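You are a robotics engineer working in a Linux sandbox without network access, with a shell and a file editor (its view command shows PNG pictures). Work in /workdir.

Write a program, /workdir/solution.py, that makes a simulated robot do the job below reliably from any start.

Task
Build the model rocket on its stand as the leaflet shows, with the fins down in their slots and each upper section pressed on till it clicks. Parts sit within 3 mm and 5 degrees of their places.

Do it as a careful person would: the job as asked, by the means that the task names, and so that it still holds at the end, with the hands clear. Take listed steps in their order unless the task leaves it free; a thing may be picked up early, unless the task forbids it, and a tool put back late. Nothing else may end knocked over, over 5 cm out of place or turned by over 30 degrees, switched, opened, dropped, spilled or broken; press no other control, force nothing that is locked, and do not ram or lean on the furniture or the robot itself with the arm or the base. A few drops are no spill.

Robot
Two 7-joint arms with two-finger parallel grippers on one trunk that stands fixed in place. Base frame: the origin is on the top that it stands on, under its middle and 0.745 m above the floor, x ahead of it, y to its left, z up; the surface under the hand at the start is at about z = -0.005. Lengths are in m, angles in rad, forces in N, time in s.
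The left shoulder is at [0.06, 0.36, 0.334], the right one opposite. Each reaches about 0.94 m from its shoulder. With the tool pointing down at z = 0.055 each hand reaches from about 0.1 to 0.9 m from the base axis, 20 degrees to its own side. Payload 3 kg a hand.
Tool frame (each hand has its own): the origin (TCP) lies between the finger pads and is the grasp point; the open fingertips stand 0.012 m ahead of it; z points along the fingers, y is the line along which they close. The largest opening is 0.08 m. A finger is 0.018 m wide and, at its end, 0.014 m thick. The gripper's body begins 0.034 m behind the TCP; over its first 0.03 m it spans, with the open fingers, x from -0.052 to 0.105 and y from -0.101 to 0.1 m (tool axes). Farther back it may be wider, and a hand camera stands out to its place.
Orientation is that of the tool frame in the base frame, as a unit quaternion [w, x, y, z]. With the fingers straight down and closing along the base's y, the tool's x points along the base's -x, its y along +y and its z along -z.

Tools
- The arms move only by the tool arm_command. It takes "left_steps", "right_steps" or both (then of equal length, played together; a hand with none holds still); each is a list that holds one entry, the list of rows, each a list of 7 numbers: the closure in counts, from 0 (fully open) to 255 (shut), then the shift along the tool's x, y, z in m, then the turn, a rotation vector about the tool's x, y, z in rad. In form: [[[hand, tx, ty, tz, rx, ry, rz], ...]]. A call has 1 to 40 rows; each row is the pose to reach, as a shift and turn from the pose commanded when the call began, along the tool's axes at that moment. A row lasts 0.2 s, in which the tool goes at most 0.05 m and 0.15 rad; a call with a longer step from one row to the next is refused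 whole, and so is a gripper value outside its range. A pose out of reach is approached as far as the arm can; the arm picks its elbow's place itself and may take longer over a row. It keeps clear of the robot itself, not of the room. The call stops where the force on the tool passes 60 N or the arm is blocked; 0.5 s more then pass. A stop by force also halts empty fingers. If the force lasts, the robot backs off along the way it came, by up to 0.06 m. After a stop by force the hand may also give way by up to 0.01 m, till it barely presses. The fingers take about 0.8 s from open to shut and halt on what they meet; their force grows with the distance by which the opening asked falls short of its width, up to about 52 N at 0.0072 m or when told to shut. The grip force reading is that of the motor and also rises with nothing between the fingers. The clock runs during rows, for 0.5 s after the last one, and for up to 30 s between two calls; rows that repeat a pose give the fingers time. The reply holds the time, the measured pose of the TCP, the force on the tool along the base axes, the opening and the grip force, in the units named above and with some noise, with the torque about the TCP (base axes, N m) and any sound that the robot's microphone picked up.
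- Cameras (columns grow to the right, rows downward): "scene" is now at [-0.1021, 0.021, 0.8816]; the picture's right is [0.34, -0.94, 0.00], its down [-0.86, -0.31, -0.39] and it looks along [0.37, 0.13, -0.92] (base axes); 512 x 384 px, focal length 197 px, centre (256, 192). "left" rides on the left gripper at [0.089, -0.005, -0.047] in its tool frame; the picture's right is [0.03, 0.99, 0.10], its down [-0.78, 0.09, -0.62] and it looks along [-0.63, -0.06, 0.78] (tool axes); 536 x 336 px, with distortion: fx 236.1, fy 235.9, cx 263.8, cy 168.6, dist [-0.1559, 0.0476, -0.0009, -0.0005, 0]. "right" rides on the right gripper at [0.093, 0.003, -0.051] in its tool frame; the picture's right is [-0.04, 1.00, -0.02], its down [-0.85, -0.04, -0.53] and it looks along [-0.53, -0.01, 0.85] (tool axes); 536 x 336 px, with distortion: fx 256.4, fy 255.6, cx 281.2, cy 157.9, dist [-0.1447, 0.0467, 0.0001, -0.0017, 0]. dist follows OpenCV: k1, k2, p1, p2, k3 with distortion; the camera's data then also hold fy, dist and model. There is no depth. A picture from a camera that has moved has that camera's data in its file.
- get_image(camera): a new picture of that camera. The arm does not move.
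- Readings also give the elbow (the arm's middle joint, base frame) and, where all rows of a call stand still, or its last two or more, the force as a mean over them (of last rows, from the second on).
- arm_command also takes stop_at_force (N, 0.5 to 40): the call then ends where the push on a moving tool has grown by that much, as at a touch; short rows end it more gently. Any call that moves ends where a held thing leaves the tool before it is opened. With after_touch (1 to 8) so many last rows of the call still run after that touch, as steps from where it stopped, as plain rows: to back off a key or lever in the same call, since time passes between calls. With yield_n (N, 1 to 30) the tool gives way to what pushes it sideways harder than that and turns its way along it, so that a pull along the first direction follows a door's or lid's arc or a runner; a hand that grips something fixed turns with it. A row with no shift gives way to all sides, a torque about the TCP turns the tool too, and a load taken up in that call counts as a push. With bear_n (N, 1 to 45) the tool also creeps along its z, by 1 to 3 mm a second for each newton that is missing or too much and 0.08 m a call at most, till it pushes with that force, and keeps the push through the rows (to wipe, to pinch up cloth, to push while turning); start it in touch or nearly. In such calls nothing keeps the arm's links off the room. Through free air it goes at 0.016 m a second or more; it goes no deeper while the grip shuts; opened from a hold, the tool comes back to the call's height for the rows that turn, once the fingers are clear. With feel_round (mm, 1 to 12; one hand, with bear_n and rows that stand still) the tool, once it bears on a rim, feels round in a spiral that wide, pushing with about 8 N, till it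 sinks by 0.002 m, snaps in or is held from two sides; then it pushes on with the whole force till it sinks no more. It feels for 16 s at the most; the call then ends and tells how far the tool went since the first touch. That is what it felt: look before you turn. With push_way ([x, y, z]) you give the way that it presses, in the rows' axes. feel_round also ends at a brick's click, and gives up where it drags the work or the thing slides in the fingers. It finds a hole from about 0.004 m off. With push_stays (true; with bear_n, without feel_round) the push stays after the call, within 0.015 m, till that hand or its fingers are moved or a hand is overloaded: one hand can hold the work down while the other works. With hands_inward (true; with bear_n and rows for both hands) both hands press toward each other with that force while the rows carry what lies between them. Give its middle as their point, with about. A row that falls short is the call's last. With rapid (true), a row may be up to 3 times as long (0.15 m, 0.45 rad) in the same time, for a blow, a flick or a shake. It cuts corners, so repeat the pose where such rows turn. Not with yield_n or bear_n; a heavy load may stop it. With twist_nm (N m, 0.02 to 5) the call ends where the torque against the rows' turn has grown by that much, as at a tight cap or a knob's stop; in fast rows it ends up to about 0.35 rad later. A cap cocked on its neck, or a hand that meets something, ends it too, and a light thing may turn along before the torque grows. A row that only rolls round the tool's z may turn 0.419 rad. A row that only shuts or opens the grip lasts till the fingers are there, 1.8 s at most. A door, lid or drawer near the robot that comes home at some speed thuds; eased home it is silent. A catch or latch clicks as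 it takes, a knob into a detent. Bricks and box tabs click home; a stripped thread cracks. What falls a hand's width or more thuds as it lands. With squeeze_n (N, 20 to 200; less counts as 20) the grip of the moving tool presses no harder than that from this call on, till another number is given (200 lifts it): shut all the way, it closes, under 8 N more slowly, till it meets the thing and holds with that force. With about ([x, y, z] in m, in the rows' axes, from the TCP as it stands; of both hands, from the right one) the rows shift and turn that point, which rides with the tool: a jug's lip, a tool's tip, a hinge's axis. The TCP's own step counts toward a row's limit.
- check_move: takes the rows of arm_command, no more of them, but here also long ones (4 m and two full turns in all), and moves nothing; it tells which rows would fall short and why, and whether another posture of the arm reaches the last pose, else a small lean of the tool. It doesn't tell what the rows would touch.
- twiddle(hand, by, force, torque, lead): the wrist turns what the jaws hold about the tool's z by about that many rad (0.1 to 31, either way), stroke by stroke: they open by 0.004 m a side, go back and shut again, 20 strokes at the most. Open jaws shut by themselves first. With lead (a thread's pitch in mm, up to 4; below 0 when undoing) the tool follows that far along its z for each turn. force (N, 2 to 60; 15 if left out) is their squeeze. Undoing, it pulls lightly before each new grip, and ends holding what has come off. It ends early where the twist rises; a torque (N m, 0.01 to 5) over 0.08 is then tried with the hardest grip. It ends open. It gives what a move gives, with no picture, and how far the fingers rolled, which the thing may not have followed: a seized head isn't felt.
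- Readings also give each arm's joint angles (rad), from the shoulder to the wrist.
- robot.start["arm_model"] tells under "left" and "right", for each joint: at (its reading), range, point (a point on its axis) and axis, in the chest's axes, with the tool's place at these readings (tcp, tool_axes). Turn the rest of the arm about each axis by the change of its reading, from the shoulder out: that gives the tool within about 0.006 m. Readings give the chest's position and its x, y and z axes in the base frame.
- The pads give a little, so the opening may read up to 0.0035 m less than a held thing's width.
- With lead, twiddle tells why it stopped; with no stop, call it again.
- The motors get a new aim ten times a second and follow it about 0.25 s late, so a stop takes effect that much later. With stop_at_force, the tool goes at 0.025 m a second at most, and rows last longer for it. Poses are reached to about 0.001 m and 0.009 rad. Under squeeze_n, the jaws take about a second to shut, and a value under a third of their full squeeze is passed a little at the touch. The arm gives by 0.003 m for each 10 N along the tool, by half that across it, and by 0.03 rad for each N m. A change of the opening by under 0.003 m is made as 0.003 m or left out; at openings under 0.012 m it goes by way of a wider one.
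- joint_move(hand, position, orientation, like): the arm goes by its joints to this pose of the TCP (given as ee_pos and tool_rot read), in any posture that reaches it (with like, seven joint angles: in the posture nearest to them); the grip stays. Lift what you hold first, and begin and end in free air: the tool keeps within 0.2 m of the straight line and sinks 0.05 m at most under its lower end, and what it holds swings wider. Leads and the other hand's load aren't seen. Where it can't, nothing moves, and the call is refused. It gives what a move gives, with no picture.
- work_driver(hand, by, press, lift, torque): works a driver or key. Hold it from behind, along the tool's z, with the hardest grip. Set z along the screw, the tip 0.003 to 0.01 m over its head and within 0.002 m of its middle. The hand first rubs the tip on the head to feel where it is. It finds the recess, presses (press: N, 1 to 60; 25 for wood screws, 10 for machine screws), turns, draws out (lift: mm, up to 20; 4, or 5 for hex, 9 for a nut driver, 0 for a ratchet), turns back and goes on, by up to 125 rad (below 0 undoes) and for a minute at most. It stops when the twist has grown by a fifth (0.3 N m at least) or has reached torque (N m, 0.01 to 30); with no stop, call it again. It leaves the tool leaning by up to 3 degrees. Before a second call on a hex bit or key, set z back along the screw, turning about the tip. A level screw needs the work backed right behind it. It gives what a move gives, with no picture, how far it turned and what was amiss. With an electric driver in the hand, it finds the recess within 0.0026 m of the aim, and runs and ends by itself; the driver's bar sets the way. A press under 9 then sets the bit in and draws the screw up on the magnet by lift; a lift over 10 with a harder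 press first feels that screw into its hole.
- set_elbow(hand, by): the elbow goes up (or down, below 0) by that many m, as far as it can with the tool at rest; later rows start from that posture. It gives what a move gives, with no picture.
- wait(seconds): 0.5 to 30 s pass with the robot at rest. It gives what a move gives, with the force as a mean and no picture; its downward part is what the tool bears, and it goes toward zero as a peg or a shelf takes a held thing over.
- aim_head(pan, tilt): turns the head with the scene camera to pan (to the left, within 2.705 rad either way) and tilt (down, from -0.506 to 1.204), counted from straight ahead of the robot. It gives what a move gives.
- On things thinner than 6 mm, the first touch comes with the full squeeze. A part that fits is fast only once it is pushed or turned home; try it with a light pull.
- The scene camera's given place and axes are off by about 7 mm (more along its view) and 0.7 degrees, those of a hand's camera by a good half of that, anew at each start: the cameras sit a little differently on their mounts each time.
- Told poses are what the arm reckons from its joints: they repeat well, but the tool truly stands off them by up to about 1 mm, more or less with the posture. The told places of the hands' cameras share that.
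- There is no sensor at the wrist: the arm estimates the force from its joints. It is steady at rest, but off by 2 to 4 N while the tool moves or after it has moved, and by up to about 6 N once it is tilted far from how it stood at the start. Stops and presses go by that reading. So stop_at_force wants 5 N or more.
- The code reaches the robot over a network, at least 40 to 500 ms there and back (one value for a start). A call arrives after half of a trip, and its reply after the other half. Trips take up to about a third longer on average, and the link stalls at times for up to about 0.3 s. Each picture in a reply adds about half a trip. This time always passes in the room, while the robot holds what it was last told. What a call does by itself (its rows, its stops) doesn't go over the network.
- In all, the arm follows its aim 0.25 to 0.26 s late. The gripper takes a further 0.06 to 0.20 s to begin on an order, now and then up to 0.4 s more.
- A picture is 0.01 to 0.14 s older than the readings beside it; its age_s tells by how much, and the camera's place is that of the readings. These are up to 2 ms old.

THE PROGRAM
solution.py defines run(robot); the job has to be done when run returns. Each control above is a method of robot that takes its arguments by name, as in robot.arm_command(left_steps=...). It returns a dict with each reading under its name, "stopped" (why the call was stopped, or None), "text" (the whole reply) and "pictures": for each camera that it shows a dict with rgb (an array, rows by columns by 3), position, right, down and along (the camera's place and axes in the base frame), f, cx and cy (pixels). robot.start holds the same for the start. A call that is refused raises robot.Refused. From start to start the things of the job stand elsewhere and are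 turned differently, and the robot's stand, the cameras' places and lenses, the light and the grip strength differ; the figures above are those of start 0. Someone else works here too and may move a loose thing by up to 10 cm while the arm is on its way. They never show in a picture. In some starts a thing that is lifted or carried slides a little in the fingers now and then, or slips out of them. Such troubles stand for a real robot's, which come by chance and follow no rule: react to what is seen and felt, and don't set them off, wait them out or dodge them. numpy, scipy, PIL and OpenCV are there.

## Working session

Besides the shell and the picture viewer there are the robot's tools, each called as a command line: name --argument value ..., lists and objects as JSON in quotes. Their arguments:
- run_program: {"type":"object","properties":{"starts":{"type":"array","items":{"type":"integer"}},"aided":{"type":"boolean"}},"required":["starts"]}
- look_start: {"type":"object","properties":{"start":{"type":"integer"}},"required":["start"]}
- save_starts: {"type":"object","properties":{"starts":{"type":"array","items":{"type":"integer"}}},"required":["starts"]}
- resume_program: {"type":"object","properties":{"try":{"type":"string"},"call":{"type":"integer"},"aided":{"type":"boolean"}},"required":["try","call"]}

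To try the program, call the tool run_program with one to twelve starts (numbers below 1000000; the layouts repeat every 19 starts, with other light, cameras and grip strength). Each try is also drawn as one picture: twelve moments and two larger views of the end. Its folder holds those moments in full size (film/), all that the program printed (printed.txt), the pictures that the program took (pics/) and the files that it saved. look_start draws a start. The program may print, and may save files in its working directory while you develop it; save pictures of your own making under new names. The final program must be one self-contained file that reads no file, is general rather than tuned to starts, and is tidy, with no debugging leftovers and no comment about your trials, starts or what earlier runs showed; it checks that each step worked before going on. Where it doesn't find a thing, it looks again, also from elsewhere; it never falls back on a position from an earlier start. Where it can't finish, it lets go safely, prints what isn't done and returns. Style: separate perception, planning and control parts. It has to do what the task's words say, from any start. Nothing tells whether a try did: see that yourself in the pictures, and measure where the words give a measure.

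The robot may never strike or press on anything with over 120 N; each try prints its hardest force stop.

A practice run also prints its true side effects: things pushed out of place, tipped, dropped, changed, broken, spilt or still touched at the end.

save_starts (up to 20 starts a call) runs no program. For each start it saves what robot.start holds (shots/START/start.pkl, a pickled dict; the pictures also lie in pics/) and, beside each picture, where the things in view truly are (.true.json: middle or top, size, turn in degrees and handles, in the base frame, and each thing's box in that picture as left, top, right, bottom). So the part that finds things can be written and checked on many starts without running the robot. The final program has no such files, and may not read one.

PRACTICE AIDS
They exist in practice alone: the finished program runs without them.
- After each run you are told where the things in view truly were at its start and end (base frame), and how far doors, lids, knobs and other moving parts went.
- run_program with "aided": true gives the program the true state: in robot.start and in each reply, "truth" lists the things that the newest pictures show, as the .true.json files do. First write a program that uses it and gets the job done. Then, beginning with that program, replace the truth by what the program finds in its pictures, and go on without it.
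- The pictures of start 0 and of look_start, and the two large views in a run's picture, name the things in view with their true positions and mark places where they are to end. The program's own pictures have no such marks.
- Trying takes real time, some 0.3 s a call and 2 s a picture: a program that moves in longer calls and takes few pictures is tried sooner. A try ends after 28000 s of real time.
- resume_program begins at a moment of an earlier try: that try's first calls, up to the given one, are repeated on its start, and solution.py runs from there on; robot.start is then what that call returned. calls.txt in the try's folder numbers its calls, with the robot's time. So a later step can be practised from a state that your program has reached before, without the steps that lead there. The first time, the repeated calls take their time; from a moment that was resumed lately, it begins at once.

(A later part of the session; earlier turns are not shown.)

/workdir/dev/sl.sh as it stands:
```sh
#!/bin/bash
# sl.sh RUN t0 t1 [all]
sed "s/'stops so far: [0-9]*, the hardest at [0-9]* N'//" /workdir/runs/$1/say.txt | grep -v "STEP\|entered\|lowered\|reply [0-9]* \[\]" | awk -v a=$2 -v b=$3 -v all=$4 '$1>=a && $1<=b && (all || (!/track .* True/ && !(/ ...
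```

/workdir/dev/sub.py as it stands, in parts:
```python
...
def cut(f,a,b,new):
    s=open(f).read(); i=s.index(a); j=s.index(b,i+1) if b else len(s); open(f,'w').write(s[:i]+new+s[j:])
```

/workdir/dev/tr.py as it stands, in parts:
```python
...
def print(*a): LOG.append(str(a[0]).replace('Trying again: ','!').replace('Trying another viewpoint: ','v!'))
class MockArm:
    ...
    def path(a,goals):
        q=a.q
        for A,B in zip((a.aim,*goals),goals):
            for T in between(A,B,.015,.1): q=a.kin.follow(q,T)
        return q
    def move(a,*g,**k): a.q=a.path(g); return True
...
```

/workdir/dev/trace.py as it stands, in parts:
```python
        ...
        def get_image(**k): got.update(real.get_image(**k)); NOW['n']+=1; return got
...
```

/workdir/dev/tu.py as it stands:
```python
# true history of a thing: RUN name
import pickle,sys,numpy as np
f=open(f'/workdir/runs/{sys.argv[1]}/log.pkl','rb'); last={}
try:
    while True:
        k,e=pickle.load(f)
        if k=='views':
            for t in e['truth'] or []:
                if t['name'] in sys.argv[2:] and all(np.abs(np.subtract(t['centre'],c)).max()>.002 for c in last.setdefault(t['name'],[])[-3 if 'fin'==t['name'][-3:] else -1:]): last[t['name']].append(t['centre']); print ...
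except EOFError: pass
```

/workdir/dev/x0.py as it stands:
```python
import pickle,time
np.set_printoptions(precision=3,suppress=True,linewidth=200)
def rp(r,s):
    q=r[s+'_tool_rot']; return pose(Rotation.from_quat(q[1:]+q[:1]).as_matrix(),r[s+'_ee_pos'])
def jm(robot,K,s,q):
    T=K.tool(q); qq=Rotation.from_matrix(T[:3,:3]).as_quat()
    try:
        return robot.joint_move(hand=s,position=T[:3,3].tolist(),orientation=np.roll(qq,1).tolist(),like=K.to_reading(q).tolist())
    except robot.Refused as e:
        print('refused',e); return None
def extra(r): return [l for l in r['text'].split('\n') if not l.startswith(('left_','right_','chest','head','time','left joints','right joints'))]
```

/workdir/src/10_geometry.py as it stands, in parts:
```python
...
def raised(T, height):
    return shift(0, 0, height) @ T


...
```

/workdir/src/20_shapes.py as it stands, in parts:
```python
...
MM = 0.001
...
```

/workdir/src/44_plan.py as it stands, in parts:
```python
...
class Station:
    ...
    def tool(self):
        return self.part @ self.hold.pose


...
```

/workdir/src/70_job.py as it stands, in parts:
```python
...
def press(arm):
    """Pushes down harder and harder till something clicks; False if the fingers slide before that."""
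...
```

```bash
cd /workdir && W=150 dev/sl.sh 037_start91 380 640 all | grep -v "in_hand\|track" | head -70; python3 dev/tu.py 037_start91 'payload bay' | tail -8;  W=150 dev/sl.sh 037_start91 110 175 all | grep -v "in_hand"
```

```text
 382.4    stop {'speed': 0.01, 'stop_at_force': 8} [0.4, 0.4, 9.4] [4.  0.7 3. ]
 385.4    stop {'speed': 0.006, 'stop_at_force': 20} [0.2, 0.5, 11.6] [6.3 0.  1.6]
 388.8    stop {'speed': 0.006, 'stop_at_force': 32} [-0.1, 0.7, 15.3] [3.3 1.  0.1]
 403.9 on_rocket 55 body tube ('like 1.23', [0.2, 0.6, 4.0])
 403.9 --- push_home call 273
 403.9 --- reach call 273 body tube left lean -0 hold -12.0 cost -11.7 
 436.3    stop {'speed': 0.01, 'stop_at_force': 12} [0.5, -0.2, 52.1] [-0.8  0.8  0.6]
 438.6    stop {'speed': 0.006, 'stop_at_force': 20} [0.4, -0.4, 11.6] [-1.2  1.7  1.2]
 441.7    stop {'speed': 0.006, 'stop_at_force': 32} [0.6, -0.6, 15.7] [-1.   0.7  2.9]
 445.6    reply 294 ['heard: snap']
 445.6    stop {'speed': 0.006, 'stop_at_force': 40} [0.4, -0.7, 17.3] [-0.7  1.2  2.8]
 452.8 on_rocket 59 body tube ('like 1.19', [-0.1, 0.6, 2.1])
 452.8 --- reach call 300 payload bay right lean -65 hold 0.0 cost 0.2 
 506.5    stop {'speed': 0.01, 'stop_at_force': 8} [0.1, 0.2, 9.4] [ 2.   0.7 -0.3]
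 509.4    stop {'speed': 0.006, 'stop_at_force': 20} [0.4, 0.8, 11.5] [ 2.8  0.7 -0.2]
 513.1    stop {'speed': 0.006, 'stop_at_force': 32} [0.5, 0.8, 12.1] [0.6 1.5 0.2]
 525.8 on_rocket 69 payload bay ('like 1.48', [-0.4, -0.0, 1.1])
 525.8 --- push_home call 350
 525.8 --- reach call 350 payload bay left lean -0 hold -12.0 cost -11.9 
 551.1    stop {'speed': 0.01, 'stop_at_force': 12} [0.5, -0.3, 54.0] [-0.3 -0.1  1.1]
 553.8    stop {'speed': 0.006, 'stop_at_force': 20} [0.9, -0.7, 11.6] [-1.2 -0.3  0. ]
 560.4 >>> Trying again: the fingers slide on payload bay.
 564.6 on_rocket 73 payload bay ('like 1.44', [-0.1, -0.1, 2.6])
 564.6 --- push_home call 371
 564.6 --- reach call 371 payload bay left lean -0 hold -12.0 cost -11.9 
 581.8    stop {'speed': 0.01, 'stop_at_force': 12} [1.2, 0.2, 52.8] [-0.3  1.   2.2]
 584.5    stop {'speed': 0.006, 'stop_at_force': 20} [1.4, -0.4, 11.5] [-1.5  0.6  0.6]
 591.1 >>> Trying again: the fingers slide on payload bay.
 598.0 on_rocket 77 payload bay ('like 1.33', [-0.2, -0.2, 2.7])
 598.0 --- push_home call 393
 598.0 --- reach call 393 payload bay left lean -0 hold -12.0 cost -11.4 
 618.1    stop {'speed': 0.01, 'stop_at_force': 12} [0.2, -0.3, 53.4] [-0.9  0.4 -0.3]
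 620.6    stop {'speed': 0.006, 'stop_at_force': 20} [0.6, -0.3, 11.6] [-0.7  0.8  0.4]
 624.0    stop {'speed': 0.006, 'stop_at_force': 32} [1.1, -1.5, 15.8] [0.1 1.1 2.8]
 627.8    reply 407 ['heard: snap']
 637.0 on_rocket 81 payload bay ('like 1.39', [-0.1, -0.0, 1.5])
 637.0 --- reach call 413 nose cone right lean -92 hold 0.6 cost 1.6 
2 payload bay [0.276, -0.006, 0.014] 53.0 100
483 payload bay [0.276, -0.007, 0.074] 53.0 100
492 payload bay [0.12, -0.121, 0.291] 50.0 0
497 payload bay [0.119, -0.122, 0.23] 50.0 0
500 payload bay [0.118, -0.121, 0.218] 50.0 1
526 payload bay [0.119, -0.12, 0.202] 50.0 0
 118.3 track 7 stand True [-0.2, -0.4, -1.0] [-0.2, 0.0, -0.0] clar 1.15 pts [222]
 121.5 track 9 stand True [-0.1, 0.1, -0.1] [-0.1, -0.1, -0.0] clar 1.13 pts [221, 203]
 131.3    stop {'speed': 0.01, 'stop_at_force': 8} [-0.0, 0.3, 10.5] [-0.8  0.3  0.9]
 138.1 track 10 stand True [-0.2, -0.1, 0.3] [0.2, 0.1, 0.0] clar 1.16 pts [148]
 138.1 on_rocket 11 fin can ('like 1.18', [0.6, 0.5, 2.2])
 138.1 --- push_home call 79
 138.1 --- reach call 79 fin can left lean -0 hold -12.0 cost -11.7 
 145.5 track 12 fin can True [0.7, -0.9, 0.2] [0.2, 0.2, 0.3] clar 1.20 pts [506]
 149.1 track 13 fin can True [0.0, 0.1, -0.0] [0.2, 0.1, -0.2] clar 1.22 pts [506, 506]
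 153.8    stop {'speed': 0.01, 'stop_at_force': 12} [0.2, -0.9, 51.8] [-0.3  1.2 -1.1]
 163.5 track 14 stand True [1.1, 0.3, 1.2] [0.0, -0.1, -0.0] clar 1.31 pts [172]
 163.5 on_rocket 15 fin can ('like 1.25', [-0.1, -0.2, 0.7])
 163.5 --- reach call 99 fin 1 left lean 8 hold 0.0 cost 0.6 
 173.5 track 16 fin 1 True [-0.3, -0.9, -0.3] [0.0, 0.0, 0.9] clar 1.38 pts [157]
```

```bash
cd /workdir && awk '$2>544 && $2<562' runs/037_start91/calls.txt; W=150 dev/sl.sh 037_start91 526 552 all; cat > solution.py <<'EOF'
import numpy as np
def run(robot):
    r=robot.start; w=r['left_width']; c=round(255*(1-0.0096/0.08)); print(r['left_ee_pos'],w,r['left_ft_force'],r['left_joint angles'])
    robot.get_image(camera='left')
    for i in range(8):
        r=robot.arm_command(left_steps=[[[c,0,0,0.001,0,0,0],[c,0,0,0.002,0,0,0]]])
        print(r['left_ee_pos'],r['left_width'],r['left_ft_force'],r['left_wrist_torque'],r['stopped'],'heard' in r['text'])
        if i in (4,7): robot.get_image(camera='left')
EOF
```

```text
359 545.4 s arm_command
360 546.5 s wait
361 546.6 s get_image
362 548.9 s arm_command
363 551.1 s arm_command
364 553.8 s arm_command
365 557.0 s arm_command
366 558.4 s arm_command
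367 560.4 s arm_command
368 561.7 s joint_move
 542.9 track 70 payload bay True [0.2, -0.3, 0.5] [-0.2, 0.1, -0.1] clar 1.38 pts [210]
 546.5 track 71 payload bay True [-0.1, 0.0, 0.0] [-0.1, 0.1, -0.1] clar 1.37 pts [210, 230]
 551.1    stop {'speed': 0.01, 'stop_at_force': 12} [0.5, -0.3, 54.0] [-0.3 -0.1  1.1]
```

```bash
cd /workdir && cat solution.py && ls && ls runs | tail -20 && wc -l src/*.py && cat dev/build.sh
```

```text
import numpy as np
def run(robot):
    r=robot.start; w=r['left_width']; c=round(255*(1-0.0096/0.08)); print(r['left_ee_pos'],w,r['left_ft_force'],r['left_joint angles'])
    robot.get_image(camera='left')
    for i in range(8):
        r=robot.arm_command(left_steps=[[[c,0,0,0.001,0,0,0],[c,0,0,0.002,0,0,0]]])
        print(r['left_ee_pos'],r['left_width'],r['left_ft_force'],r['left_wrist_torque'],r['stopped'],'heard' in r['text'])
        if i in (4,7): robot.get_image(camera='left')
dev
old
pics
runs
shots
solution.py
src
start0
v
031_start70
031_start77
032_start60
032_start61
032_start62
032_start63
033_start60
033_start62
035_start64
035_start65
035_start67
035_start71
036_start72
036_start73
036_start74
036_start76
037_start78
037_start79
037_start80
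037_start91
    16 src/00_head.py
   118 src/10_geometry.py
   162 src/20_shapes.py
   197 src/21_models.py
   176 src/22_views.py
    65 src/23_calib.py
   126 src/24_fit.py
   324 src/25_find.py
   201 src/26_scene.py
    96 src/40_kin.py
   288 src/42_space.py
   478 src/44_plan.py
   176 src/60_arm.py
   186 src/64_body.py
   455 src/70_job.py
  3064 total
#!/bin/bash
# usage: dev/build.sh extra files...
cd /workdir
{ cat src/*.py; if [ $# -gt 0 ]; then cat dev/x0.py; echo; sed -n '/^def tile/,/imwrite/p' dev/load.py; cat "$@"; fi; } > solution.py
python3 -c "exec(open('/workdir/solution.py').read())"
```

resume_program --try "037_start91" --call 364 --aided true

```text
start 91: the program ran to its end; ended at 562 s after 11 calls; force stops 0; side effects: rk bay is still touched; picture: runs/038_start91/film.png
truly, at the start (base frame, m): rocket stand middle [0.12, -0.12, 0.031], turned -1.0 degrees; fin can middle [0.344, 0.121, 0.025], turned 18.0 degrees; rocket fin middle [0.296, -0.127, 0.023], turned 14.0 degrees; rocket fin middle [0.308, -0.177, 0.023], turned 14.0 degrees; rocket fin middle [0.325, -0.225, 0.023], turned 13.0 degrees; body tube middle [0.261, 0.229, 0.015], turned 126.0 degrees; payload bay middle [0.276, -0.006, 0.014], turned 53.0 degrees; nose cone middle [0.156, 0.062, 0.009], turned -111.0 degrees; leaflet middle [0.567, -0.083, 0.131], turned -88.0 degrees; ring gear middle [0.291, -0.459, 0.007], turned -49.0 degrees; leaflet middle [0.582, -0.523, 0.131], turned -88.0 degrees; planet carrier middle [0.418, -0.381, 0.006], turned -104.0 degrees; gearbox bridge middle [0.431, -0.66, -0.003], turned -102.0 degrees; gearbox base middle [0.218, -0.652, 0.022], turned -138.0 degrees; fin holder middle [0.309, -0.177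, 0.002], turned -76.0 degrees
truly, at the end (base frame, m): rocket stand middle [0.12, -0.12, 0.031], turned -1.0 degrees; fin can middle [0.12, -0.121, 0.059], turned 10.0 degrees; rocket fin middle [0.113, -0.082, 0.055], turned 100.0 degrees; rocket fin middle [0.09, -0.146, 0.054], turned -140.0 degrees; rocket fin middle [0.156, -0.134, 0.054], turned -20.0 degrees; body tube middle [0.12, -0.122, 0.129], turned 39.0 degrees; payload bay middle [0.12, -0.123, 0.202], turned 50.0 degrees; fin holder middle [0.309, -0.175, 0.002], turned -77.0 degrees; ring gear middle [0.291, -0.459, 0.007], turned -49.0 degrees
[0.1202, -0.1201, 0.247] 0.009 [-1.2, -0.3, 0.0] [1.473, -0.077, -0.026, 2.4, -0.005, 0.812, 0.056]
[0.12, -0.1196, 0.2469] 0.009 [-0.8, 0.6, 3.9] [0.01, -0.1, 0.09] None False
[0.1201, -0.1196, 0.2469] 0.009 [-0.6, 0.6, 7.6] [0.09, -0.05, 0.09] None False
[0.1203, -0.1203, 0.2469] 0.009 [-0.9, 2.9, 10.8] [-0.03, -0.03, 0.11] None False
[0.1205, -0.1213, 0.2469] 0.009 [-0.4, 4.3, 15.0] [-0.09, 0.04, 0.11] None False
[0.1202, -0.1211, 0.2468] 0.009 [-0.4, 4.1, 19.7] [0.01, -0.01, 0.11] None False
[0.1205, -0.1216, 0.2468] 0.009 [-1.3, 4.4, 24.7] [0.03, -0.01, 0.12] None False
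[0.1204, -0.1221, 0.2469] 0.009 [-1.1, 4.2, 28.5] [0.08, -0.02, 0.2] None False
[0.1205, -0.1222, 0.2468] 0.009 [-1.9, 4.7, 31.8] [0.14, -0.06, 0.21] None False
```

```bash
cd /workdir && cat src/70_job.py
```

```text
# ======================================================================================
# CONTROL: joining a held part to the rocket
# ======================================================================================

class Joiner:
    """Brings the part in an arm's hand from above its place down into the rocket."""

    PECKS = 20
    ENTRY = 0.0065   # a part that sinks that far past the rim of its base has entered

    def __init__(self, body, arm, station):
        self.body, self.scene, self.arm, self.load = body, body.scene, arm, arm.load
        self.kind, self.planned = PARTS[arm.load.name], station.part
        self.depth = JOINTS[self.kind].depth * MM * self.scene.size
        self.base = self.scene.base(self.kind)

    @property
    def mouth(self):
        """The part's pose as it is about to enter."""
        return raised(self.scene.seat(self.kind, self.planned, self.base), self.depth)

    def tool_over(self, gap):
        return raised(self.mouth, gap) @ inv(self.load.seen.pose)

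    def offset(self, tool):
        """Where the part's foot is from the mouth, for that pose of the tool."""
        return (tool @ self.load.seen.pose - self.mouth)[:3, 3]

    def sight(self, views):
        """Adds a view and refits the base in all of them; False if they do not show the rocket."""
        views.append(self.body.look(self.arm))
        shown = self.scene.track(STAND.name, views)
        self.base = self.scene.base(self.kind, views)
        return shown

    def line_up(self, sure):
        """Brings the part close over the mouth; sure tells that the rocket has just been seen."""
        views = []
        for gap in (0.018, 0.005):
            if not self.arm.move(self.tool_over(gap), stop_at_force=8):
                raise Moved(STAND.name)
            shown = self.sight(views)
            glimpse = len(views) == 1 and len(Trace(views[0], self.scene.rocket).points) < 80
            if not (shown or sure or glimpse):
                raise Moved(STAND.name)
            if angle_between(self.mouth[:3, 0], self.planned[:3, 0]) > 0.15:
                raise Shifted(CAN.name)

    def miss_in_touch(self):
        """How far the part is off sideways while it rests on the rim, which settles how far off the camera it is."""
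        views = []
        self.sight(views)
        offset, ray = self.offset(views[0].tool), unit(self.mouth[:3, 3] - views[0].eye)
        return (offset - ray * ray[2] * offset[2] / (ray[2] ** 2 + 0.13)) * [1, 1, 0]

    def enter(self):
        """Lowers the part gently; where it lands on the rim, lifts it and tries the next likeliest spot."""
        arm, play = self.arm, (0.4 if self.kind is FIN else 1.4) * MM
        spots = lattice([4 * play, 4 * play, 0], play / 3)
        belief = (1 + (norm(spots) / play) ** 2) ** -2.0
        target, goal, mouth = spots[0], self.tool_over(0), self.mouth
        for _ in range(self.PECKS):
            arm.move(raised(goal, 0.003))
            arm.move(raised(goal, -self.ENTRY), speed=0.006, stop_at_force=6 if self.kind is FIN else 11)
            if self.offset(arm.tool)[2] < -0.6 * self.ENTRY:
                return
            miss = self.miss_in_touch()
            if norm((self.mouth - mouth)[:2, 3]) > 0.003:
                raise Trouble(f"{self.load.name} drags the stand")
            belief *= 1 - 0.9 * np.exp(-(norm(spots - miss) / play) ** 4)
            foot = (self.offset(arm.aim) + 0.8 * (target - miss) - target) * [1, 1, 0]
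            target = spots[(np.exp(-(cdist(spots, spots) / play) ** 2) @ belief).argmax()]
            goal = shift(foot + target) @ self.tool_over(0)
            arm.move(raised(arm.aim, 0.003))
        raise Trouble(f"{self.load.name} does not go in")

    def lower(self):
        """Guides the part down till it stops."""
        for force in (8, 10, 12):
            way = self.depth + self.offset(self.arm.aim)[2] + 0.008
            if self.arm.move(raised(self.arm.aim, -way), speed=0.01, stop_at_force=force):
                raise Moved(STAND.name)
            if self.depth + self.offset(self.arm.tool)[2] < 0.0035:
                return

    def back_out(self):
        self.arm.move(raised(self.arm.aim, max(HOVER - self.offset(self.arm.aim)[2], 0.01)), speed=0.04)


def press(arm):
    """Pushes down harder and harder till something clicks; False if the fingers slide before that."""
    clicks = arm.clicks
    for force in (20, 32, 40):
        through = arm.move(raised(arm.aim, -0.005 - force * arm.GIVE), speed=0.006, stop_at_force=force)
        if through or arm.clicks > clicks:
            return arm.clicks > clicks
    touch, resting, done = arm.aim, arm.force[2], False
    for depth in np.arange(5, 20) * MM:
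        done = not arm.move(raised(touch, -depth), speed=0.01) or arm.clicks > clicks or arm.force[2] - resting > 48
        if done:
            break
    arm.move(touch, speed=0.03)
    return done


# ======================================================================================
# CONTROL: handling the parts
# ======================================================================================

class Handler:
    """Takes, carries, fits and leaves single parts."""

    def __init__(self, body):
        self.body, self.arms, self.scene, self.planner = body, body.arms, body.scene, body.planner

    def reach(self, name, station):
        """Brings the open hand to the station, keeping the thing in view on the way; returns the arm."""
        arm, planned = self.body.approach(station), self.scene.things[name]
        if not arm.reaches(station.tool):
            raise Trouble(f"the {arm.side} arm does not reach {name}")
        views = []
        for back in (0.035, 0.0):
            views.append(arm.look())
            if not self.scene.track(name, views):
                raise Moved(name)
            now = self.scene.things[name].pose
            goal = (now if planned.kind is FIN else aligned(now, planned.pose)) @ inv(planned.pose) @ station.tool
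            if (abs(to_step(inv(station.tool) @ goal)) > [0.008] * 3 + [0.12] * 3).any():
                raise Shifted(name)
            short = max(back, 0.002 * station.hold.by_edges)
            arm.move(*[goal @ shift(0, 0, -way) for way in (back + 0.03, short)], stop_at_force=8)
            if norm((arm.tool - goal)[:3, 3]) > short + 0.003:
                raise Blocked(name)
        if station.hold.by_edges:
            in_the_air = arm.move(raised(arm.aim, -0.013), speed=0.005, stop_at_force=6)
            arm.move(raised(arm.aim, 0.006 if in_the_air else 0.0008))
        return arm

    def close_on(self, arm, name, hold, part):
        """Shuts the fingers on the part and returns it as their load."""
        arm.grip(0.0)
        if abs(arm.width - hold.width + MM) > 2 * MM + 0.1 * hold.width:
            arm.grip(hold.opening)
            raise Trouble(f"the fingers have not closed on {name}")
        part = between_pads(part.at(inv(arm.tool) @ part.pose), hold)
        return Load(name, hold, part, part)

    def take(self, name, station):
        """Grips the part, lifts it and sees how it lies in the fingers; returns the arm."""
        arm = self.reach(name, station)
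        arm.load = self.close_on(arm, name, station.hold, self.scene.things[name])
        del self.scene.things[name]
        arm.move(raised(arm.aim, 0.015), speed=0.03)
        arm.move(raised(arm.aim, HOVER + 0.005))
        self.body.look(arm)
        return arm

    def hand_over(self, giver, berth):
        """Passes a fin that is held by its edges to the other hand, which takes it by its faces."""
        name, taker = giver.load.name, self.arms[other(giver.side)]
        stations = self.planner.exchange(giver.side, name, giver.load.true_hold, berth)
        if stations is None:
            raise Trouble(f"{name} cannot be passed from hand to hand")
        giving, taking = stations
        self.body.travel(giver, giving.high)
        self.body.look(giver)
        if hands_apart(giver.load.true_hold, taking.hold) < 0.003:
            raise Trouble(f"{name} has slid too far for the other hand")
        giver.move(giving.part @ giver.load.true_hold.pose)
        taker.grip(taking.hold.opening)
        self.body.steer(taker, taking.back)
        if not taker.move(taking.tool, stop_at_force=8):
            self.planner.failures.append(taking)
            raise Trouble(f"the {taker.side} hand does not get to {name}")
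        taker.load, giver.load, hold = self.close_on(taker, name, taking.hold, giver.held), None, giver.load.hold
        giver.grip(hold.opening)
        giver.move(giver.aim @ shift(0, 0, -STAND_OFF))
        self.body.look(taker)
        return taker

    def carry(self, arm, berth):
        """Brings the held part over one of the berth's poses and returns that station."""
        load = arm.load
        for _ in range(4):
            station = self.planner.place(arm.side, load.name, load.true_hold, berth, arm.q)
            if station is None:
                break
            self.body.travel(arm, station.high)
            self.body.look(arm)
            slid = (abs(to_step(load.seen.pose @ station.hold.pose)) > [0.004] * 3 + [0.06] * 3).any()
            if not slid and arm.reaches(station.tool):
                return station
            if not slid:
                self.planner.failures.append(station)
        raise Trouble(f"{load.name} cannot be brought there as it is held")

    def join(self, arm):
        """Fits the held part into the rocket, pressing it on if it is one that clicks, and lets go."""
        kind, clicks, sure = PARTS[arm.load.name], arm.clicks, False
        self.body.rise(arm)
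        for last in (False, False, False, True):
            joiner = Joiner(self.body, arm, self.carry(arm, self.planner.berth(kind)))
            try:
                joiner.line_up(sure)
                joiner.enter()
                joiner.lower()
                break
            except Dropped:
                raise
            except Trouble as trouble:
                joiner.back_out()
                if last or not isinstance(trouble, (Moved, Shifted)):
                    raise
                print(f"Looking again: {trouble}.")
                if isinstance(trouble, Moved):
                    self.body.rise(arm)
                    self.scene.lose(STAND.name)
                    self.body.search(STAND.name)
                    sure = True
        part = arm.held
        if JOINTS[kind].clicks and arm.clicks == clicks:
            press(arm)
        self.let_go(arm, part)

    def put_down(self, arm, berth):
        station = self.carry(arm, Berth(berth.poses @ spin_in(arm.load.seen, arm.load.hold), berth.costs))
        arm.move(raised(station.tool, 0.008), stop_at_force=8)
        arm.move(raised(station.tool, -0.01), speed=0.008, stop_at_force=5)
        self.let_go(arm, arm.held)

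    def let_go(self, arm, part):
        """Notes where the part is, opens the fingers and draws the hand back."""
        load = arm.load
        self.scene.note(load.name, part)
        arm.load = None
        arm.grip(load.hold.opening)
        self.body.draw_back(arm)

    def free_hands(self):
        """Gets the hands clear after a failure: a part that one still holds goes onto the table."""
        for arm in sorted(self.arms.values(), key=lambda arm: arm.load is not None):
            if arm.load is None:
                self.body.draw_back(arm)
            else:
                load = arm.load
                self.put_down(arm, self.planner.refuge(load.name, load.seen, load.hold, arm.tool[:3, 3]))

    def push_home(self, name, station):
        """Pushes down a part that sits too high or has not clicked."""
        arm = self.reach(name, station)
        clicks = arm.clicks
        if station.hold.width:
            arm.grip(0.0)
        arm.move(raised(arm.aim, -0.06), speed=0.01, stop_at_force=12)
        firm = not JOINTS[PARTS[name]].clicks or arm.clicks > clicks or press(arm)
        arm.grip(station.hold.opening)
        if not station.hold.width:
            arm.move(raised(arm.tool, 0.01), speed=0.04)
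        self.body.draw_back(arm)
        if not firm:
            raise Trouble(f"the fingers slide on {name}")

    def point(self, station):
        """Brings shut fingers down at the station, onto what may lie under them; returns the arm."""
        arm = self.body.approach(station)
        if arm.move(station.tool, stop_at_force=6):
            arm.move(raised(arm.aim, -0.008), speed=0.005, stop_at_force=5)
        if norm((arm.tool - station.tool)[:3, 3]) > 0.012:
            raise Trouble("the hand has met something")
        return arm

    def nudge(self, name, station, way):
        """Moves a part along the table: held by its ends, or with shut fingers on it or behind it."""
        arm = self.reach(name, station) if station.hold.width else self.point(station)
        arm.grip(0.0)
        arm.move(shift(way) @ arm.aim, speed=0.015, stop_at_force=20)
        arm.grip(station.hold.opening)
        self.body.draw_back(arm)

    def turn_can(self, station, motions):
        """Turns the fin can on its pin, with the fins that it has."""
        arm, scene = self.reach(STAND.name, station), self.scene
        self.close_on(arm, CAN.name, station.hold, scene.base(FIN))
        before, drift = arm.tool, shift((scene.rocket.pose - station.part)[:3, 3])
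        arm.move(*drift @ motions @ inv(drift) @ arm.aim, speed=0.02, stop_at_force=15)
        scene.things[STAND.name] = scene.rocket.at(arm.tool @ inv(before) @ scene.rocket.pose)
        arm.grip(station.hold.opening)
        self.body.draw_back(arm)
        if not scene.track(STAND.name, [arm.look()]):
            raise Moved(STAND.name)


# ======================================================================================
# CONTROL: the job
# ======================================================================================

class Builder:
    """Builds the rocket part by part, in the leaflet's order."""

    STEPS = 30            # the most that are spent on one part
    PATIENCE = 4          # after so many failures, other means are tried first
    SECOND_LOOKS = 3      # how often part or stand is looked for anew where no means seems to be left
    SEATED = 0.0022       # a part that is seen less high over its place is down
    NEAR = 0.005          # one that is seen higher surely is not

    def __init__(self, robot):
        self.body = Body(robot)
        self.scene, self.planner, self.handler = self.body.scene, self.body.planner, Handler(self.body)
        self.station = None   # where the present step began
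        self.pushes = 0       # how often the present part has been pushed home
        self.dead_ends = 0    # how often no means was found for it

    def build(self):
        self.body.explore()
        for kind in PARTS.values():
            self.planner.start_afresh()
            self.pushes = self.dead_ends = 0
            for arm in self.body.arms.values():
                arm.clicks = 0
            if not any(self.guarded(self.step, kind) for _ in range(self.STEPS)):
                raise Stuck(f"the {kind.name} could not be fitted")

    def guarded(self, action, *arguments):
        """Runs the action and takes note of what goes wrong in it."""
        self.station = None
        try:
            return action(*arguments)
        except Trouble as trouble:
            print(f"Trying again: {trouble}.")
            self.learn_from(trouble)
            return False

    def learn_from(self, trouble):
        scene = self.scene
        if isinstance(trouble, Dropped):
            scene.note(trouble.name, trouble.arm.held)
            trouble.arm.load = None
        elif self.station and not isinstance(trouble, (Moved, Shifted)):
            self.planner.failures.append(self.station)
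        if isinstance(trouble, Moved) or isinstance(trouble, (Dropped, Blocked)) and trouble.name != scene.placed:
            scene.lose(trouble.name)

    def step(self, kind):
        """Does the next thing toward fitting a part of that kind; True once it is in the rocket."""
        self.handler.free_hands()
        names = self.scene.loose(kind)
        missing = [name for name in (STAND.name, *names) if name not in self.scene.things]
        if missing:
            self.body.search(missing[0])
            return False
        if self.scene.placed:
            return self.confirm(self.scene.placed)
        stroke = kind is FIN and self.planner.can_turn()
        if stroke:
            self.station = stroke[0]
            self.handler.turn_can(*stroke)
        else:
            self.bring(names, self.planner.berth(kind))
        return False

    def bring(self, names, berth):
        """Brings one of the parts to the berth; where that cannot be done or keeps failing, to a better spot first."""
        means = collections.deque((self.fit_one, self.move_one, self.nudge_one))
        means.rotate(-(len(self.planner.failures) // self.PATIENCE))
        if not any(attempt(names, berth) for attempt in means):
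            if self.dead_ends >= self.SECOND_LOOKS:
                raise Stuck(f"no hand can bring {names[0]} to its place")
            self.scene.lose((names[0], STAND.name)[self.dead_ends % 2])
            self.dead_ends += 1

    def fit_one(self, names, berth):
        """Fits one of the parts, if need be passing it from hand to hand; False if no hand can."""
        planner, handler = self.planner, self.handler
        stations = {planner.pick(name, berth): name for name in names}
        if not any(stations) and names[0] in FINS:
            stations = {planner.visit(name, edge_holds(self.scene.size)): name for name in names}
        self.station = cheapest(stations)
        if self.station:
            arm = handler.take(stations[self.station], self.station)
            handler.join(handler.hand_over(arm, berth) if self.station.hold.by_edges else arm)
        return self.station is not None

    def move_one(self, names, berth):
        """Sets one of the parts down where a hand can take it on to the berth; False if there is no such spot."""
        for name, rest in itertools.product(names, PARTS[names[0]].rests[:2]):
            stopover = self.planner.stopover(name, rest, berth)
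            self.station = stopover and self.planner.pick(name, stopover)
            if self.station:
                self.handler.put_down(self.handler.take(name, self.station), stopover)
                self.planner.failures.clear()
                return True
        return False

    def nudge_one(self, names, _):
        """Tows or pushes one of the parts toward the open; False if no hand can."""
        for name in names:
            self.station, way = self.planner.nudge(name) or (None, None)
            if self.station:
                self.handler.nudge(name, self.station, way)
                self.scene.lose(name)
                self.planner.failures.clear()
                return True
        return False

    def inspect(self, name):
        """Looks for the part on the rocket; its height over its place."""
        scene, part, views = self.scene, self.scene.things[name], []
        target = part.at(scene.seat(part.kind, part.pose)).middle

        def suits(way):
            outward, sideways = way @ part.pose[:3, :2]
            return way[2] < 0.85 and (part.kind is not FIN or abs(sideways) > 0.35 and outward > -behind)

        for count, behind in ((1, 0.2), (2, 1.0)):
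            views += self.body.look_at(target, 0.19, count, suits, views)
            shown = views and scene.track(STAND.name, views)
            found = views and scene.on_rocket(name, views)
            if found:
                scene.things[name] = found
                return (found.pose - scene.seat(part.kind, found.pose, scene.base(part.kind, views)))[2, 3]
        raise Moved(name if shown else STAND.name) if views else Trouble(f"no hand gets a view of {name}")

    def confirm(self, name):
        """Whether a part that was let go is home in the rocket; if it is not, it gets a push.

        A click or two hard pushes prove that for a part that is near its place. A can or fin may also be seen to be."""
        height, clicks = self.inspect(name), JOINTS[PARTS[name]].clicks
        felt = self.pushes > 1 or clicks and any(arm.clicks for arm in self.body.arms.values())
        if height < self.NEAR and felt or height < self.SEATED and not clicks:
            self.scene.build_in(name)
            return True
        self.station = self.planner.visit(name, pushing_holds(self.scene.things[name]))
        if self.station is None:
            raise Trouble(f"no hand can push {name} home")
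        self.handler.push_home(name, self.station)
        self.pushes += 1
        return False

    def withdraw(self):
        self.handler.free_hands()
        for arm in self.body.arms.values():
            self.body.park(arm)
        return True


def run(robot):
    builder = Builder(robot)
    try:
        builder.build()
        print("The rocket is built.")
    except (Trouble, Stuck) as trouble:
        left = [name for name in PARTS if name not in builder.scene.built]
        print(f"Not done: {', '.join(left)} not fitted, as {trouble}.")
    if not any(builder.guarded(builder.withdraw) for _ in range(3)):
        print("Not done: the hands are not clear.")
```

```bash
cd /workdir && cat src/60_arm.py src/64_body.py
```

```text
# ======================================================================================
# CONTROL: one arm
# ======================================================================================

class Trouble(Exception):
    """A step did not work."""


class Dropped(Trouble):
    """The part has left the hand."""

    def __init__(self, arm):
        super().__init__(f"{arm.load.name} has slipped out of the fingers")
        self.arm, self.name = arm, arm.load.name


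class Moved(Trouble):
    """A thing is not where it was last seen."""

    def __init__(self, name):
        super().__init__(f"{name} is not where it was")
        self.name = name


class Shifted(Trouble):
    """A thing was seen so far from where it was thought to be that the plan no longer holds."""

    def __init__(self, name):
        super().__init__(f"{name} lies a little otherwise")


class Blocked(Trouble):
    """The hand has met something that should not be there."""

    def __init__(self, name):
        super().__init__(f"the hand has met something before {name}")
        self.name = name


class Stuck(Exception):
    """The job cannot go on."""


@dataclasses.dataclass
class Load:
    """A part in the hand, given in the tool frame: as it was taken, and as it was last seen."""

    name: str
    hold: Hold
    taken: Thing
    seen: Thing

    @property
    def true_hold(self):
        return dataclasses.replace(self.hold, pose=inv(self.seen.pose))


class Arm:
    """Moves one arm and its gripper and takes pictures with its camera."""

    FULL_OPENING = 0.08
    MOST_ROWS = 40
    GIVE = 0.33 * MM   # how far the arm gives for each newton, at most

    def __init__(self, robot, side, readings):
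        self.robot, self.side, self.readings = robot, side, readings
        self.kin = Kinematics(robot.start, side)
        self.mount = self.told_mount = inv(self.tool) @ told_pose(robot.start["pictures"][side])
        self.aim, self.opening = self.tool, self.FULL_OPENING
        self.load, self.clicks = None, 0

    def reading(self, name):
        return np.array(self.readings[f"{self.side}_{name}"])

    @property
    def tool(self):
        return pose(Rotation.from_quat(np.roll(self.reading("tool_rot"), -1)).as_matrix(),
                    self.reading("ee_pos"))

    @property
    def q(self):
        return self.kin.from_reading(self.reading("joint angles"))

    @property
    def width(self):
        return float(self.reading("width"))

    @property
    def force(self):
        return self.reading("ft_force")

    def note(self, reply):
        """Takes in a reply's readings and sounds; tells whether the call ran to its end."""
        self.readings.update(reply)
        self.clicks += bool(re.search(r"heard:.*(snap|click)", reply["text"]))
        return not reply["stopped"]

    @property
    def held(self):
        """The part in the hand, in the base frame."""
        return self.load.seen.at(self.tool @ self.load.seen.pose)

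    def check_load(self, stopped):
        if self.load and stopped:
            self.rest()
        if self.load and self.width < 0.35 * self.load.hold.width:
            raise Dropped(self)

    def steps(self, poses):
        closure = round(255 * (1 - self.opening / self.FULL_OPENING))
        return {f"{self.side}_steps": [[[closure] + to_step(inv(self.aim) @ T).tolist() for T in poses]]}

    def play(self, poses, **options):
        """Runs through the tool poses, one row each; False if the hand was stopped on the way."""
        for first in range(0, len(poses), self.MOST_ROWS):
            rows = poses[first:first + self.MOST_ROWS]
            through = self.note(self.robot.arm_command(**self.steps(rows), **options))
            short = "out of reach" in self.readings["text"] and norm((self.tool - rows[-1])[:3, 3]) > 2 * MM
            self.aim = self.tool if short else rows[-1] if through else self.nearest_on([self.aim, *rows])
            self.check_load(not through)
            if short and through:
                raise Trouble(f"the {self.side} arm does not reach that far")
            if not through:
                return False
        return True

    def nearest_on(self, way):
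        """The pose on the way at which the robot holds the tool after a stop."""
        poses = np.array([T for A, B in zip(way, way[1:]) for T in between(A, B, 0.1 * MM, 0.005)])
        return poses[norm((poses - self.tool)[:, :3] @ np.diag([0.05] * 3 + [1])).sum(1).argmin()]

    def move(self, *goals, speed=0.1, **options):
        """Goes on straight ways through the goals; False if the hand was stopped."""
        legs = zip((self.aim, *goals), goals)
        return self.play([T for A, B in legs for T in between(A, B, 0.2 * speed, 0.1)], **options)

    def reaches(self, *goals):
        return "fall short" not in self.robot.check_move(**self.steps(goals))["text"]

    def grip(self, opening):
        if opening != self.opening:
            self.opening = opening
            self.play([self.aim] * 2)

    def hop(self, q):
        """Goes to the posture by the joints; False if the robot refuses that."""
        T = self.kin.tool(q)
        try:
            through = self.note(self.robot.joint_move(
                hand=self.side, position=T[:3, 3].tolist(), like=self.kin.to_reading(q).tolist(),
                orientation=np.roll(Rotation.from_matrix(T[:3, :3]).as_quat(), 1).tolist()))
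        except self.robot.Refused:
            return False
        self.aim = T if through else self.tool
        self.check_load(not through)
        if not through:
            raise Trouble(f"the {self.side} arm was stopped on its way")
        return True

    def rest(self, seconds=0.5):
        self.note(self.robot.wait(seconds=seconds))

    def look(self):
        """A view from the hand's camera, taken while the hand stands still."""
        for _ in range(3):
            self.rest()
            picture = self.robot.get_image(camera=self.side)["pictures"][self.side]
            tool = told_pose(picture) @ inv(self.told_mount)
            if (abs(to_step(inv(self.tool) @ tool)) < [0.4 * MM] * 3 + [0.004] * 3).all():
                break
        self.check_load(False)
        view = View(picture, tool, self.width)
        view.place(tool @ self.mount)
        return view


# ======================================================================================
# CONTROL: getting about and looking round
# ======================================================================================

class Body:
    """Both arms. One works while the other is parked."""

    def __init__(self, robot):
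        readings = dict(robot.start)
        self.arms = {side: Arm(robot, side, readings) for side in SIDES}
        self.scene = Scene([arm.kin.shoulder for arm in self.arms.values()])
        self.planner = Planner(self.scene, {side: arm.kin for side, arm in self.arms.items()})
        self.random = np.random.default_rng(0)

    @property
    def lookers(self):
        """The arms that may go and look: while a hand holds a part, only that one."""
        return [arm for arm in self.arms.values() if arm.load] or list(self.arms.values())

    def space(self, arm, opening=None):
        mate, load = self.arms[other(arm.side)], arm.load and arm.load.seen
        opening = arm.width if opening is None or load else opening
        return self.planner.space(arm.side, opening, None, load, arm_obstacle(mate.kin, mate.q))

    def parked(self, arm):
        return norm((arm.tool - arm.kin.tool(self.planner.parking(arm.side)))[:3, 3]) < 0.02

    def park(self, arm):
        if not self.parked(arm):
            self.steer(arm, self.planner.parking(arm.side))

    def travel(self, arm, goal):
        self.park(self.arms[other(arm.side)])
        self.steer(arm, goal)

    def approach(self, station):
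        """Brings a free hand to the station's stand-off; its fingers move only where they meet nothing."""
        arm = self.arms[station.side]
        if self.space(arm, station.hold.opening).hand_clearance(arm.tool, table=False) < 0.005:
            self.park(arm)
        arm.grip(station.hold.opening)
        self.travel(arm, station.back)
        return arm

    def route(self, arm, goal):
        """A way to the posture through the most cautious space that has one, or None."""
        plain, ends = self.space(arm), np.array([arm.q, goal])
        spaces = [self.planner.wary(plain)]
        if arm.load:
            spaces = [self.planner.fenced(space, ends) for space in spaces + [plain]]
        searches = [(space, Router.ROOM, 100) for space in spaces if space.clearance(ends).min() > 0.004]
        searches += [(plain, Router.ROOM, 400), (plain, 0.008, 1200)]
        ways = (Router(space, ends, self.random, room).find(tries) for space, room, tries in searches)
        return next(filter(None, ways), None)

    def steer(self, arm, goal):
        """Brings the arm to a posture through free space, with a new way whenever it strays."""
        longest = 4.0
        for _ in range(6):
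            way = self.route(arm, goal)
            if way is None:
                break
            for q in [q for a, b in zip(way, way[1:]) for q in hops(arm.kin, a, b, longest)]:
                length = abs(arm.q - q).max()
                if not arm.hop(q) or abs(arm.q - q).max() > 0.4:
                    longest = max(0.6 * length, 0.2)
                    break
            if abs(arm.aim - arm.kin.tool(goal)).max() < MM:
                return
        raise Trouble(f"the {arm.side} arm finds no way")

    def free_run(self, arm, way):
        """Poses along a straight way from the hand, and their postures, as far as that gets no tighter."""
        space = self.space(arm)
        tools = np.array(between(arm.aim, shift(way) @ arm.aim, 0.016, 1))
        postures = space.run(arm.q, tools, min(space.clearance(arm.q[None])[0] - MM, 2 * MM), 0.05)
        return tools[:len(postures)], postures

    def draw_back(self, arm):
        """Moves a hand that is close to something back along its fingers or, where there is no room, upward."""
        ways = STAND_OFF * unit([-arm.aim[:3, 2], UP - arm.aim[:3, 2], UP])
        tools = max((self.free_run(arm, way)[0] for way in ways), key=len)
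        if len(tools) and self.space(arm).clearance(arm.q[None])[0] < Router.ROOM:
            arm.move(tools[-1], speed=0.06)

    def rise(self, arm):
        """Lifts the hand out of the room that the rocket may take, if it can."""
        tools, postures = self.free_run(arm, 0.27 * UP)
        clear = self.planner.wary(self.space(arm)).clearance(np.vstack([arm.q, postures])) > 0.008
        if clear.argmax() > 0 and arm.reaches(tools[clear.argmax() - 1]):
            arm.move(tools[clear.argmax() - 1], speed=0.2)

    def ranked(self, arm, postures):
        """The free ones of the postures as (cost, arm, posture); the nearer and freer, the cheaper."""
        room = self.space(arm, arm.FULL_OPENING).clearance(postures)
        costs = norm(postures - arm.q) + 2 * self.parked(arm) + 10 * shortfall(room, 0.04)
        costs += 4 * shortfall(arm.kin.slack(postures), 0.6) + 0.3 * np.sum(postures[:, [2, 4]] ** 2, 1)
        return [(costs[i], arm, postures[i]) for i in np.flatnonzero(room > 0.015)]

    def look_from(self, choices):
        """A view from one of the cheapest of the ranked postures, in a list; empty if none is reached."""
        for _, arm, q in sorted(choices, key=lambda choice: choice[0])[:15:5]:
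            try:
                self.travel(arm, q)
                arm.grip(0.0 if arm.load else arm.FULL_OPENING)
                return [self.look(arm)]
            except Dropped:
                raise
            except Trouble as trouble:
                print(f"Trying another viewpoint: {trouble}.")
        return []

    def look(self, arm):
        """A view from the arm's camera. A held part is refitted in it, and hides what is behind."""
        view, load = arm.look(), arm.load
        if load:
            load.seen, slid = GripFit(load.taken, view, self.scene.others()).solve()
            load.taken = load.seen if slid else load.taken
            view.screens.append(load.seen.at(view.tool @ load.seen.pose))
        return view

    def look_at(self, target, distance, count=3, suits=lambda way: True, earlier=()):
        """Up to that many views of the target, from other sides than each other and the earlier ones."""
        views = []

        def fresh(way):
            return suits(way) and all(angle_between(way, view.eye - target) > 0.65 for view in (*earlier, *views))

        for far in (1, 1, 1, 1.3, 1.6, 2)[3 - count:]:
            if len(views) < count:
                views += self.look_from([choice for arm in self.lookers for choice in self.ranked(
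                    arm, self.planner.lookouts(arm.side, arm.mount, target, distance * far, fresh, arm.load))])
        return views

    def overview(self, arm):
        """Views of the arm's half of the table from high above."""
        return [view for postures in self.planner.survey_postures(arm.side, arm.mount)
                for view in self.look_from(self.ranked(arm, postures))]

    def explore(self):
        """Calibrates the hands' cameras and finds the kit and what stands round it."""
        scene, views = self.scene, {}
        for side, arm in self.arms.items():
            arm.move(raised(arm.aim, max(0.01, 0.47 - arm.aim[2, 3])), speed=0.2)
            views[side] = [arm.look()]
        for side, arm in self.arms.items():
            views[side] += self.overview(arm)
            arm.mount = calibrate_mount(views[side])
            for view in views[side]:
                view.place(view.tool @ arm.mount)
        views = sum(views.values(), [])
        scene.leaflets = find_leaflets(scene.floor, views)
        scene.survey(views, KIT)
        if STAND.name in scene.things:
            scene.gauge(views)
        scene.clutter = find_clutter(scene.floor, views, scene.others())

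    def search(self, name):
        """Looks for a missing thing: where it was last seen, then all over the table, then into its corners."""
        scene = self.scene
        hint = scene.lost.get(name) or name in FINS and scene.things.get(HOLDER.name)
        names = scene.loose(FIN) if name in FINS else [name]
        if name not in scene.things and hint:
            self.search_round(names, hint.middle)
        if name not in scene.things:
            scene.survey([view for arm in self.lookers for view in self.overview(arm)], names)
            if name in scene.things:
                scene.lose(name)
                self.search_round(names, scene.lost[name].middle)
        for spot in itertools.product((0.35, 0.1), (0, 0.2, -0.2, 0.5, -0.5)):
            if name not in scene.things:
                self.search_round(names, np.array(spot))
        if name not in scene.things:
            raise Stuck(f"{name} is nowhere to be seen")

    def search_round(self, names, spot):
        """Looks round a spot from three sides. The stand is so large that one may do."""
        views, area = [], around(spot, 0.2)
        for count in (1, 2) if STAND.name in names else (3,):
            views += self.look_at(np.r_[spot[:2], self.scene.floor + 0.02], 0.33, count, earlier=views)
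            if views:
                self.scene.survey(views, names + self.scene.recheck(views, area), area)
            if all(name in self.scene.things for name in names):
                return
```

```bash
cd /workdir && sed -n 355,385p runs/037_start91/calls.txt | cut -c1-260; cat runs/038_start91/calls.txt | tail -12 | cut -c1-300
```

```text
355 541.8 s joint_move
356 541.9 s check_move
357 542.9 s wait
358 543.0 s get_image
359 545.4 s arm_command
360 546.5 s wait
361 546.6 s get_image
362 548.9 s arm_command
363 551.1 s arm_command
364 553.8 s arm_command
365 557.0 s arm_command
366 558.4 s arm_command
367 560.4 s arm_command
368 561.7 s joint_move
369 563.5 s arm_command
370 564.6 s wait
371 564.7 s get_image
372 568.0 s arm_command
373 572.5 s joint_move
374 572.6 s check_move
375 573.7 s wait
376 573.8 s get_image
377 576.1 s arm_command
378 577.2 s wait
379 577.3 s get_image
380 579.6 s arm_command
381 581.8 s arm_command
382 584.5 s arm_command
383 587.7 s arm_command
384 589.1 s arm_command
385 591.1 s arm_command
364 553.8 s arm_command
365 553.9 s get_image
366 554.9 s arm_command
367 555.9 s arm_command
368 556.9 s arm_command
369 557.9 s arm_command
370 558.9 s arm_command
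371 559.0 s get_image
372 560.1 s arm_command
373 561.1 s arm_command
374 562.1 s arm_command
375 562.2 s get_image
```

```bash
cd /workdir && cp -r src old/src_038 && cat > /tmp/e.py <<'EOF'
import sys; sys.path.insert(0,'dev')
from sub import sub, cut
cut('src/70_job.py', 'def press(arm):', '# ======================================================================================\n# CONTROL: handling the parts', '''def press(arm):
    """Pushes down harder and harder till something clicks; False if the fingers slide before that."""
    clicks, lowest = arm.clicks, arm.tool[2, 3] - 0.004
    for force in (20, 32, 40):
        touch = arm.aim
        through = arm.move(raised(touch, -0.005 - force * arm.GIVE), speed=0.006, stop_at_force=force)
        if arm.clicks > clicks or through and arm.tool[2, 3] < lowest:
            return arm.clicks > clicks
        if through:
            arm.move(touch, speed=0.03)
    touch, resting, done = arm.aim, arm.force[2], False
    for depth in np.arange(5, 28) * MM:
        done = not arm.move(raised(touch, -depth), speed=0.01) or arm.clicks > clicks or arm.force[2] - resting > 48
        if done or (touch - arm.tool)[2, 3] > 0.006:
            break
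    arm.move(touch, speed=0.03)
    return done


''')
EOF
cat dev/sub.py; python3 /tmp/e.py && sed -n 80,110p src/70_job.py
```

```text
def sub(f,a,b):
    s=open(f).read(); assert s.count(a)==1,(f,s.count(a),a); open(f,'w').write(s.replace(a,b))
def cut(f,a,b,new):
    s=open(f).read(); i=s.index(a); j=s.index(b,i+1) if b else len(s); open(f,'w').write(s[:i]+new+s[j:])
            way = self.depth + self.offset(self.arm.aim)[2] + 0.008
            if self.arm.move(raised(self.arm.aim, -way), speed=0.01, stop_at_force=force):
                raise Moved(STAND.name)
            if self.depth + self.offset(self.arm.tool)[2] < 0.0035:
                return

    def back_out(self):
        self.arm.move(raised(self.arm.aim, max(HOVER - self.offset(self.arm.aim)[2], 0.01)), speed=0.04)


def press(arm):
    """Pushes down harder and harder till something clicks; False if the fingers slide before that."""
    clicks, lowest = arm.clicks, arm.tool[2, 3] - 0.004
    for force in (20, 32, 40):
        touch = arm.aim
        through = arm.move(raised(touch, -0.005 - force * arm.GIVE), speed=0.006, stop_at_force=force)
        if arm.clicks > clicks or through and arm.tool[2, 3] < lowest:
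            return arm.clicks > clicks
        if through:
            arm.move(touch, speed=0.03)
    touch, resting, done = arm.aim, arm.force[2], False
    for depth in np.arange(5, 28) * MM:
        done = not arm.move(raised(touch, -depth), speed=0.01) or arm.clicks > clicks or arm.force[2] - resting > 48
        if done or (touch - arm.tool)[2, 3] > 0.006:
            break
    arm.move(touch, speed=0.03)
    return done


# ======================================================================================
# CONTROL: handling the parts
```

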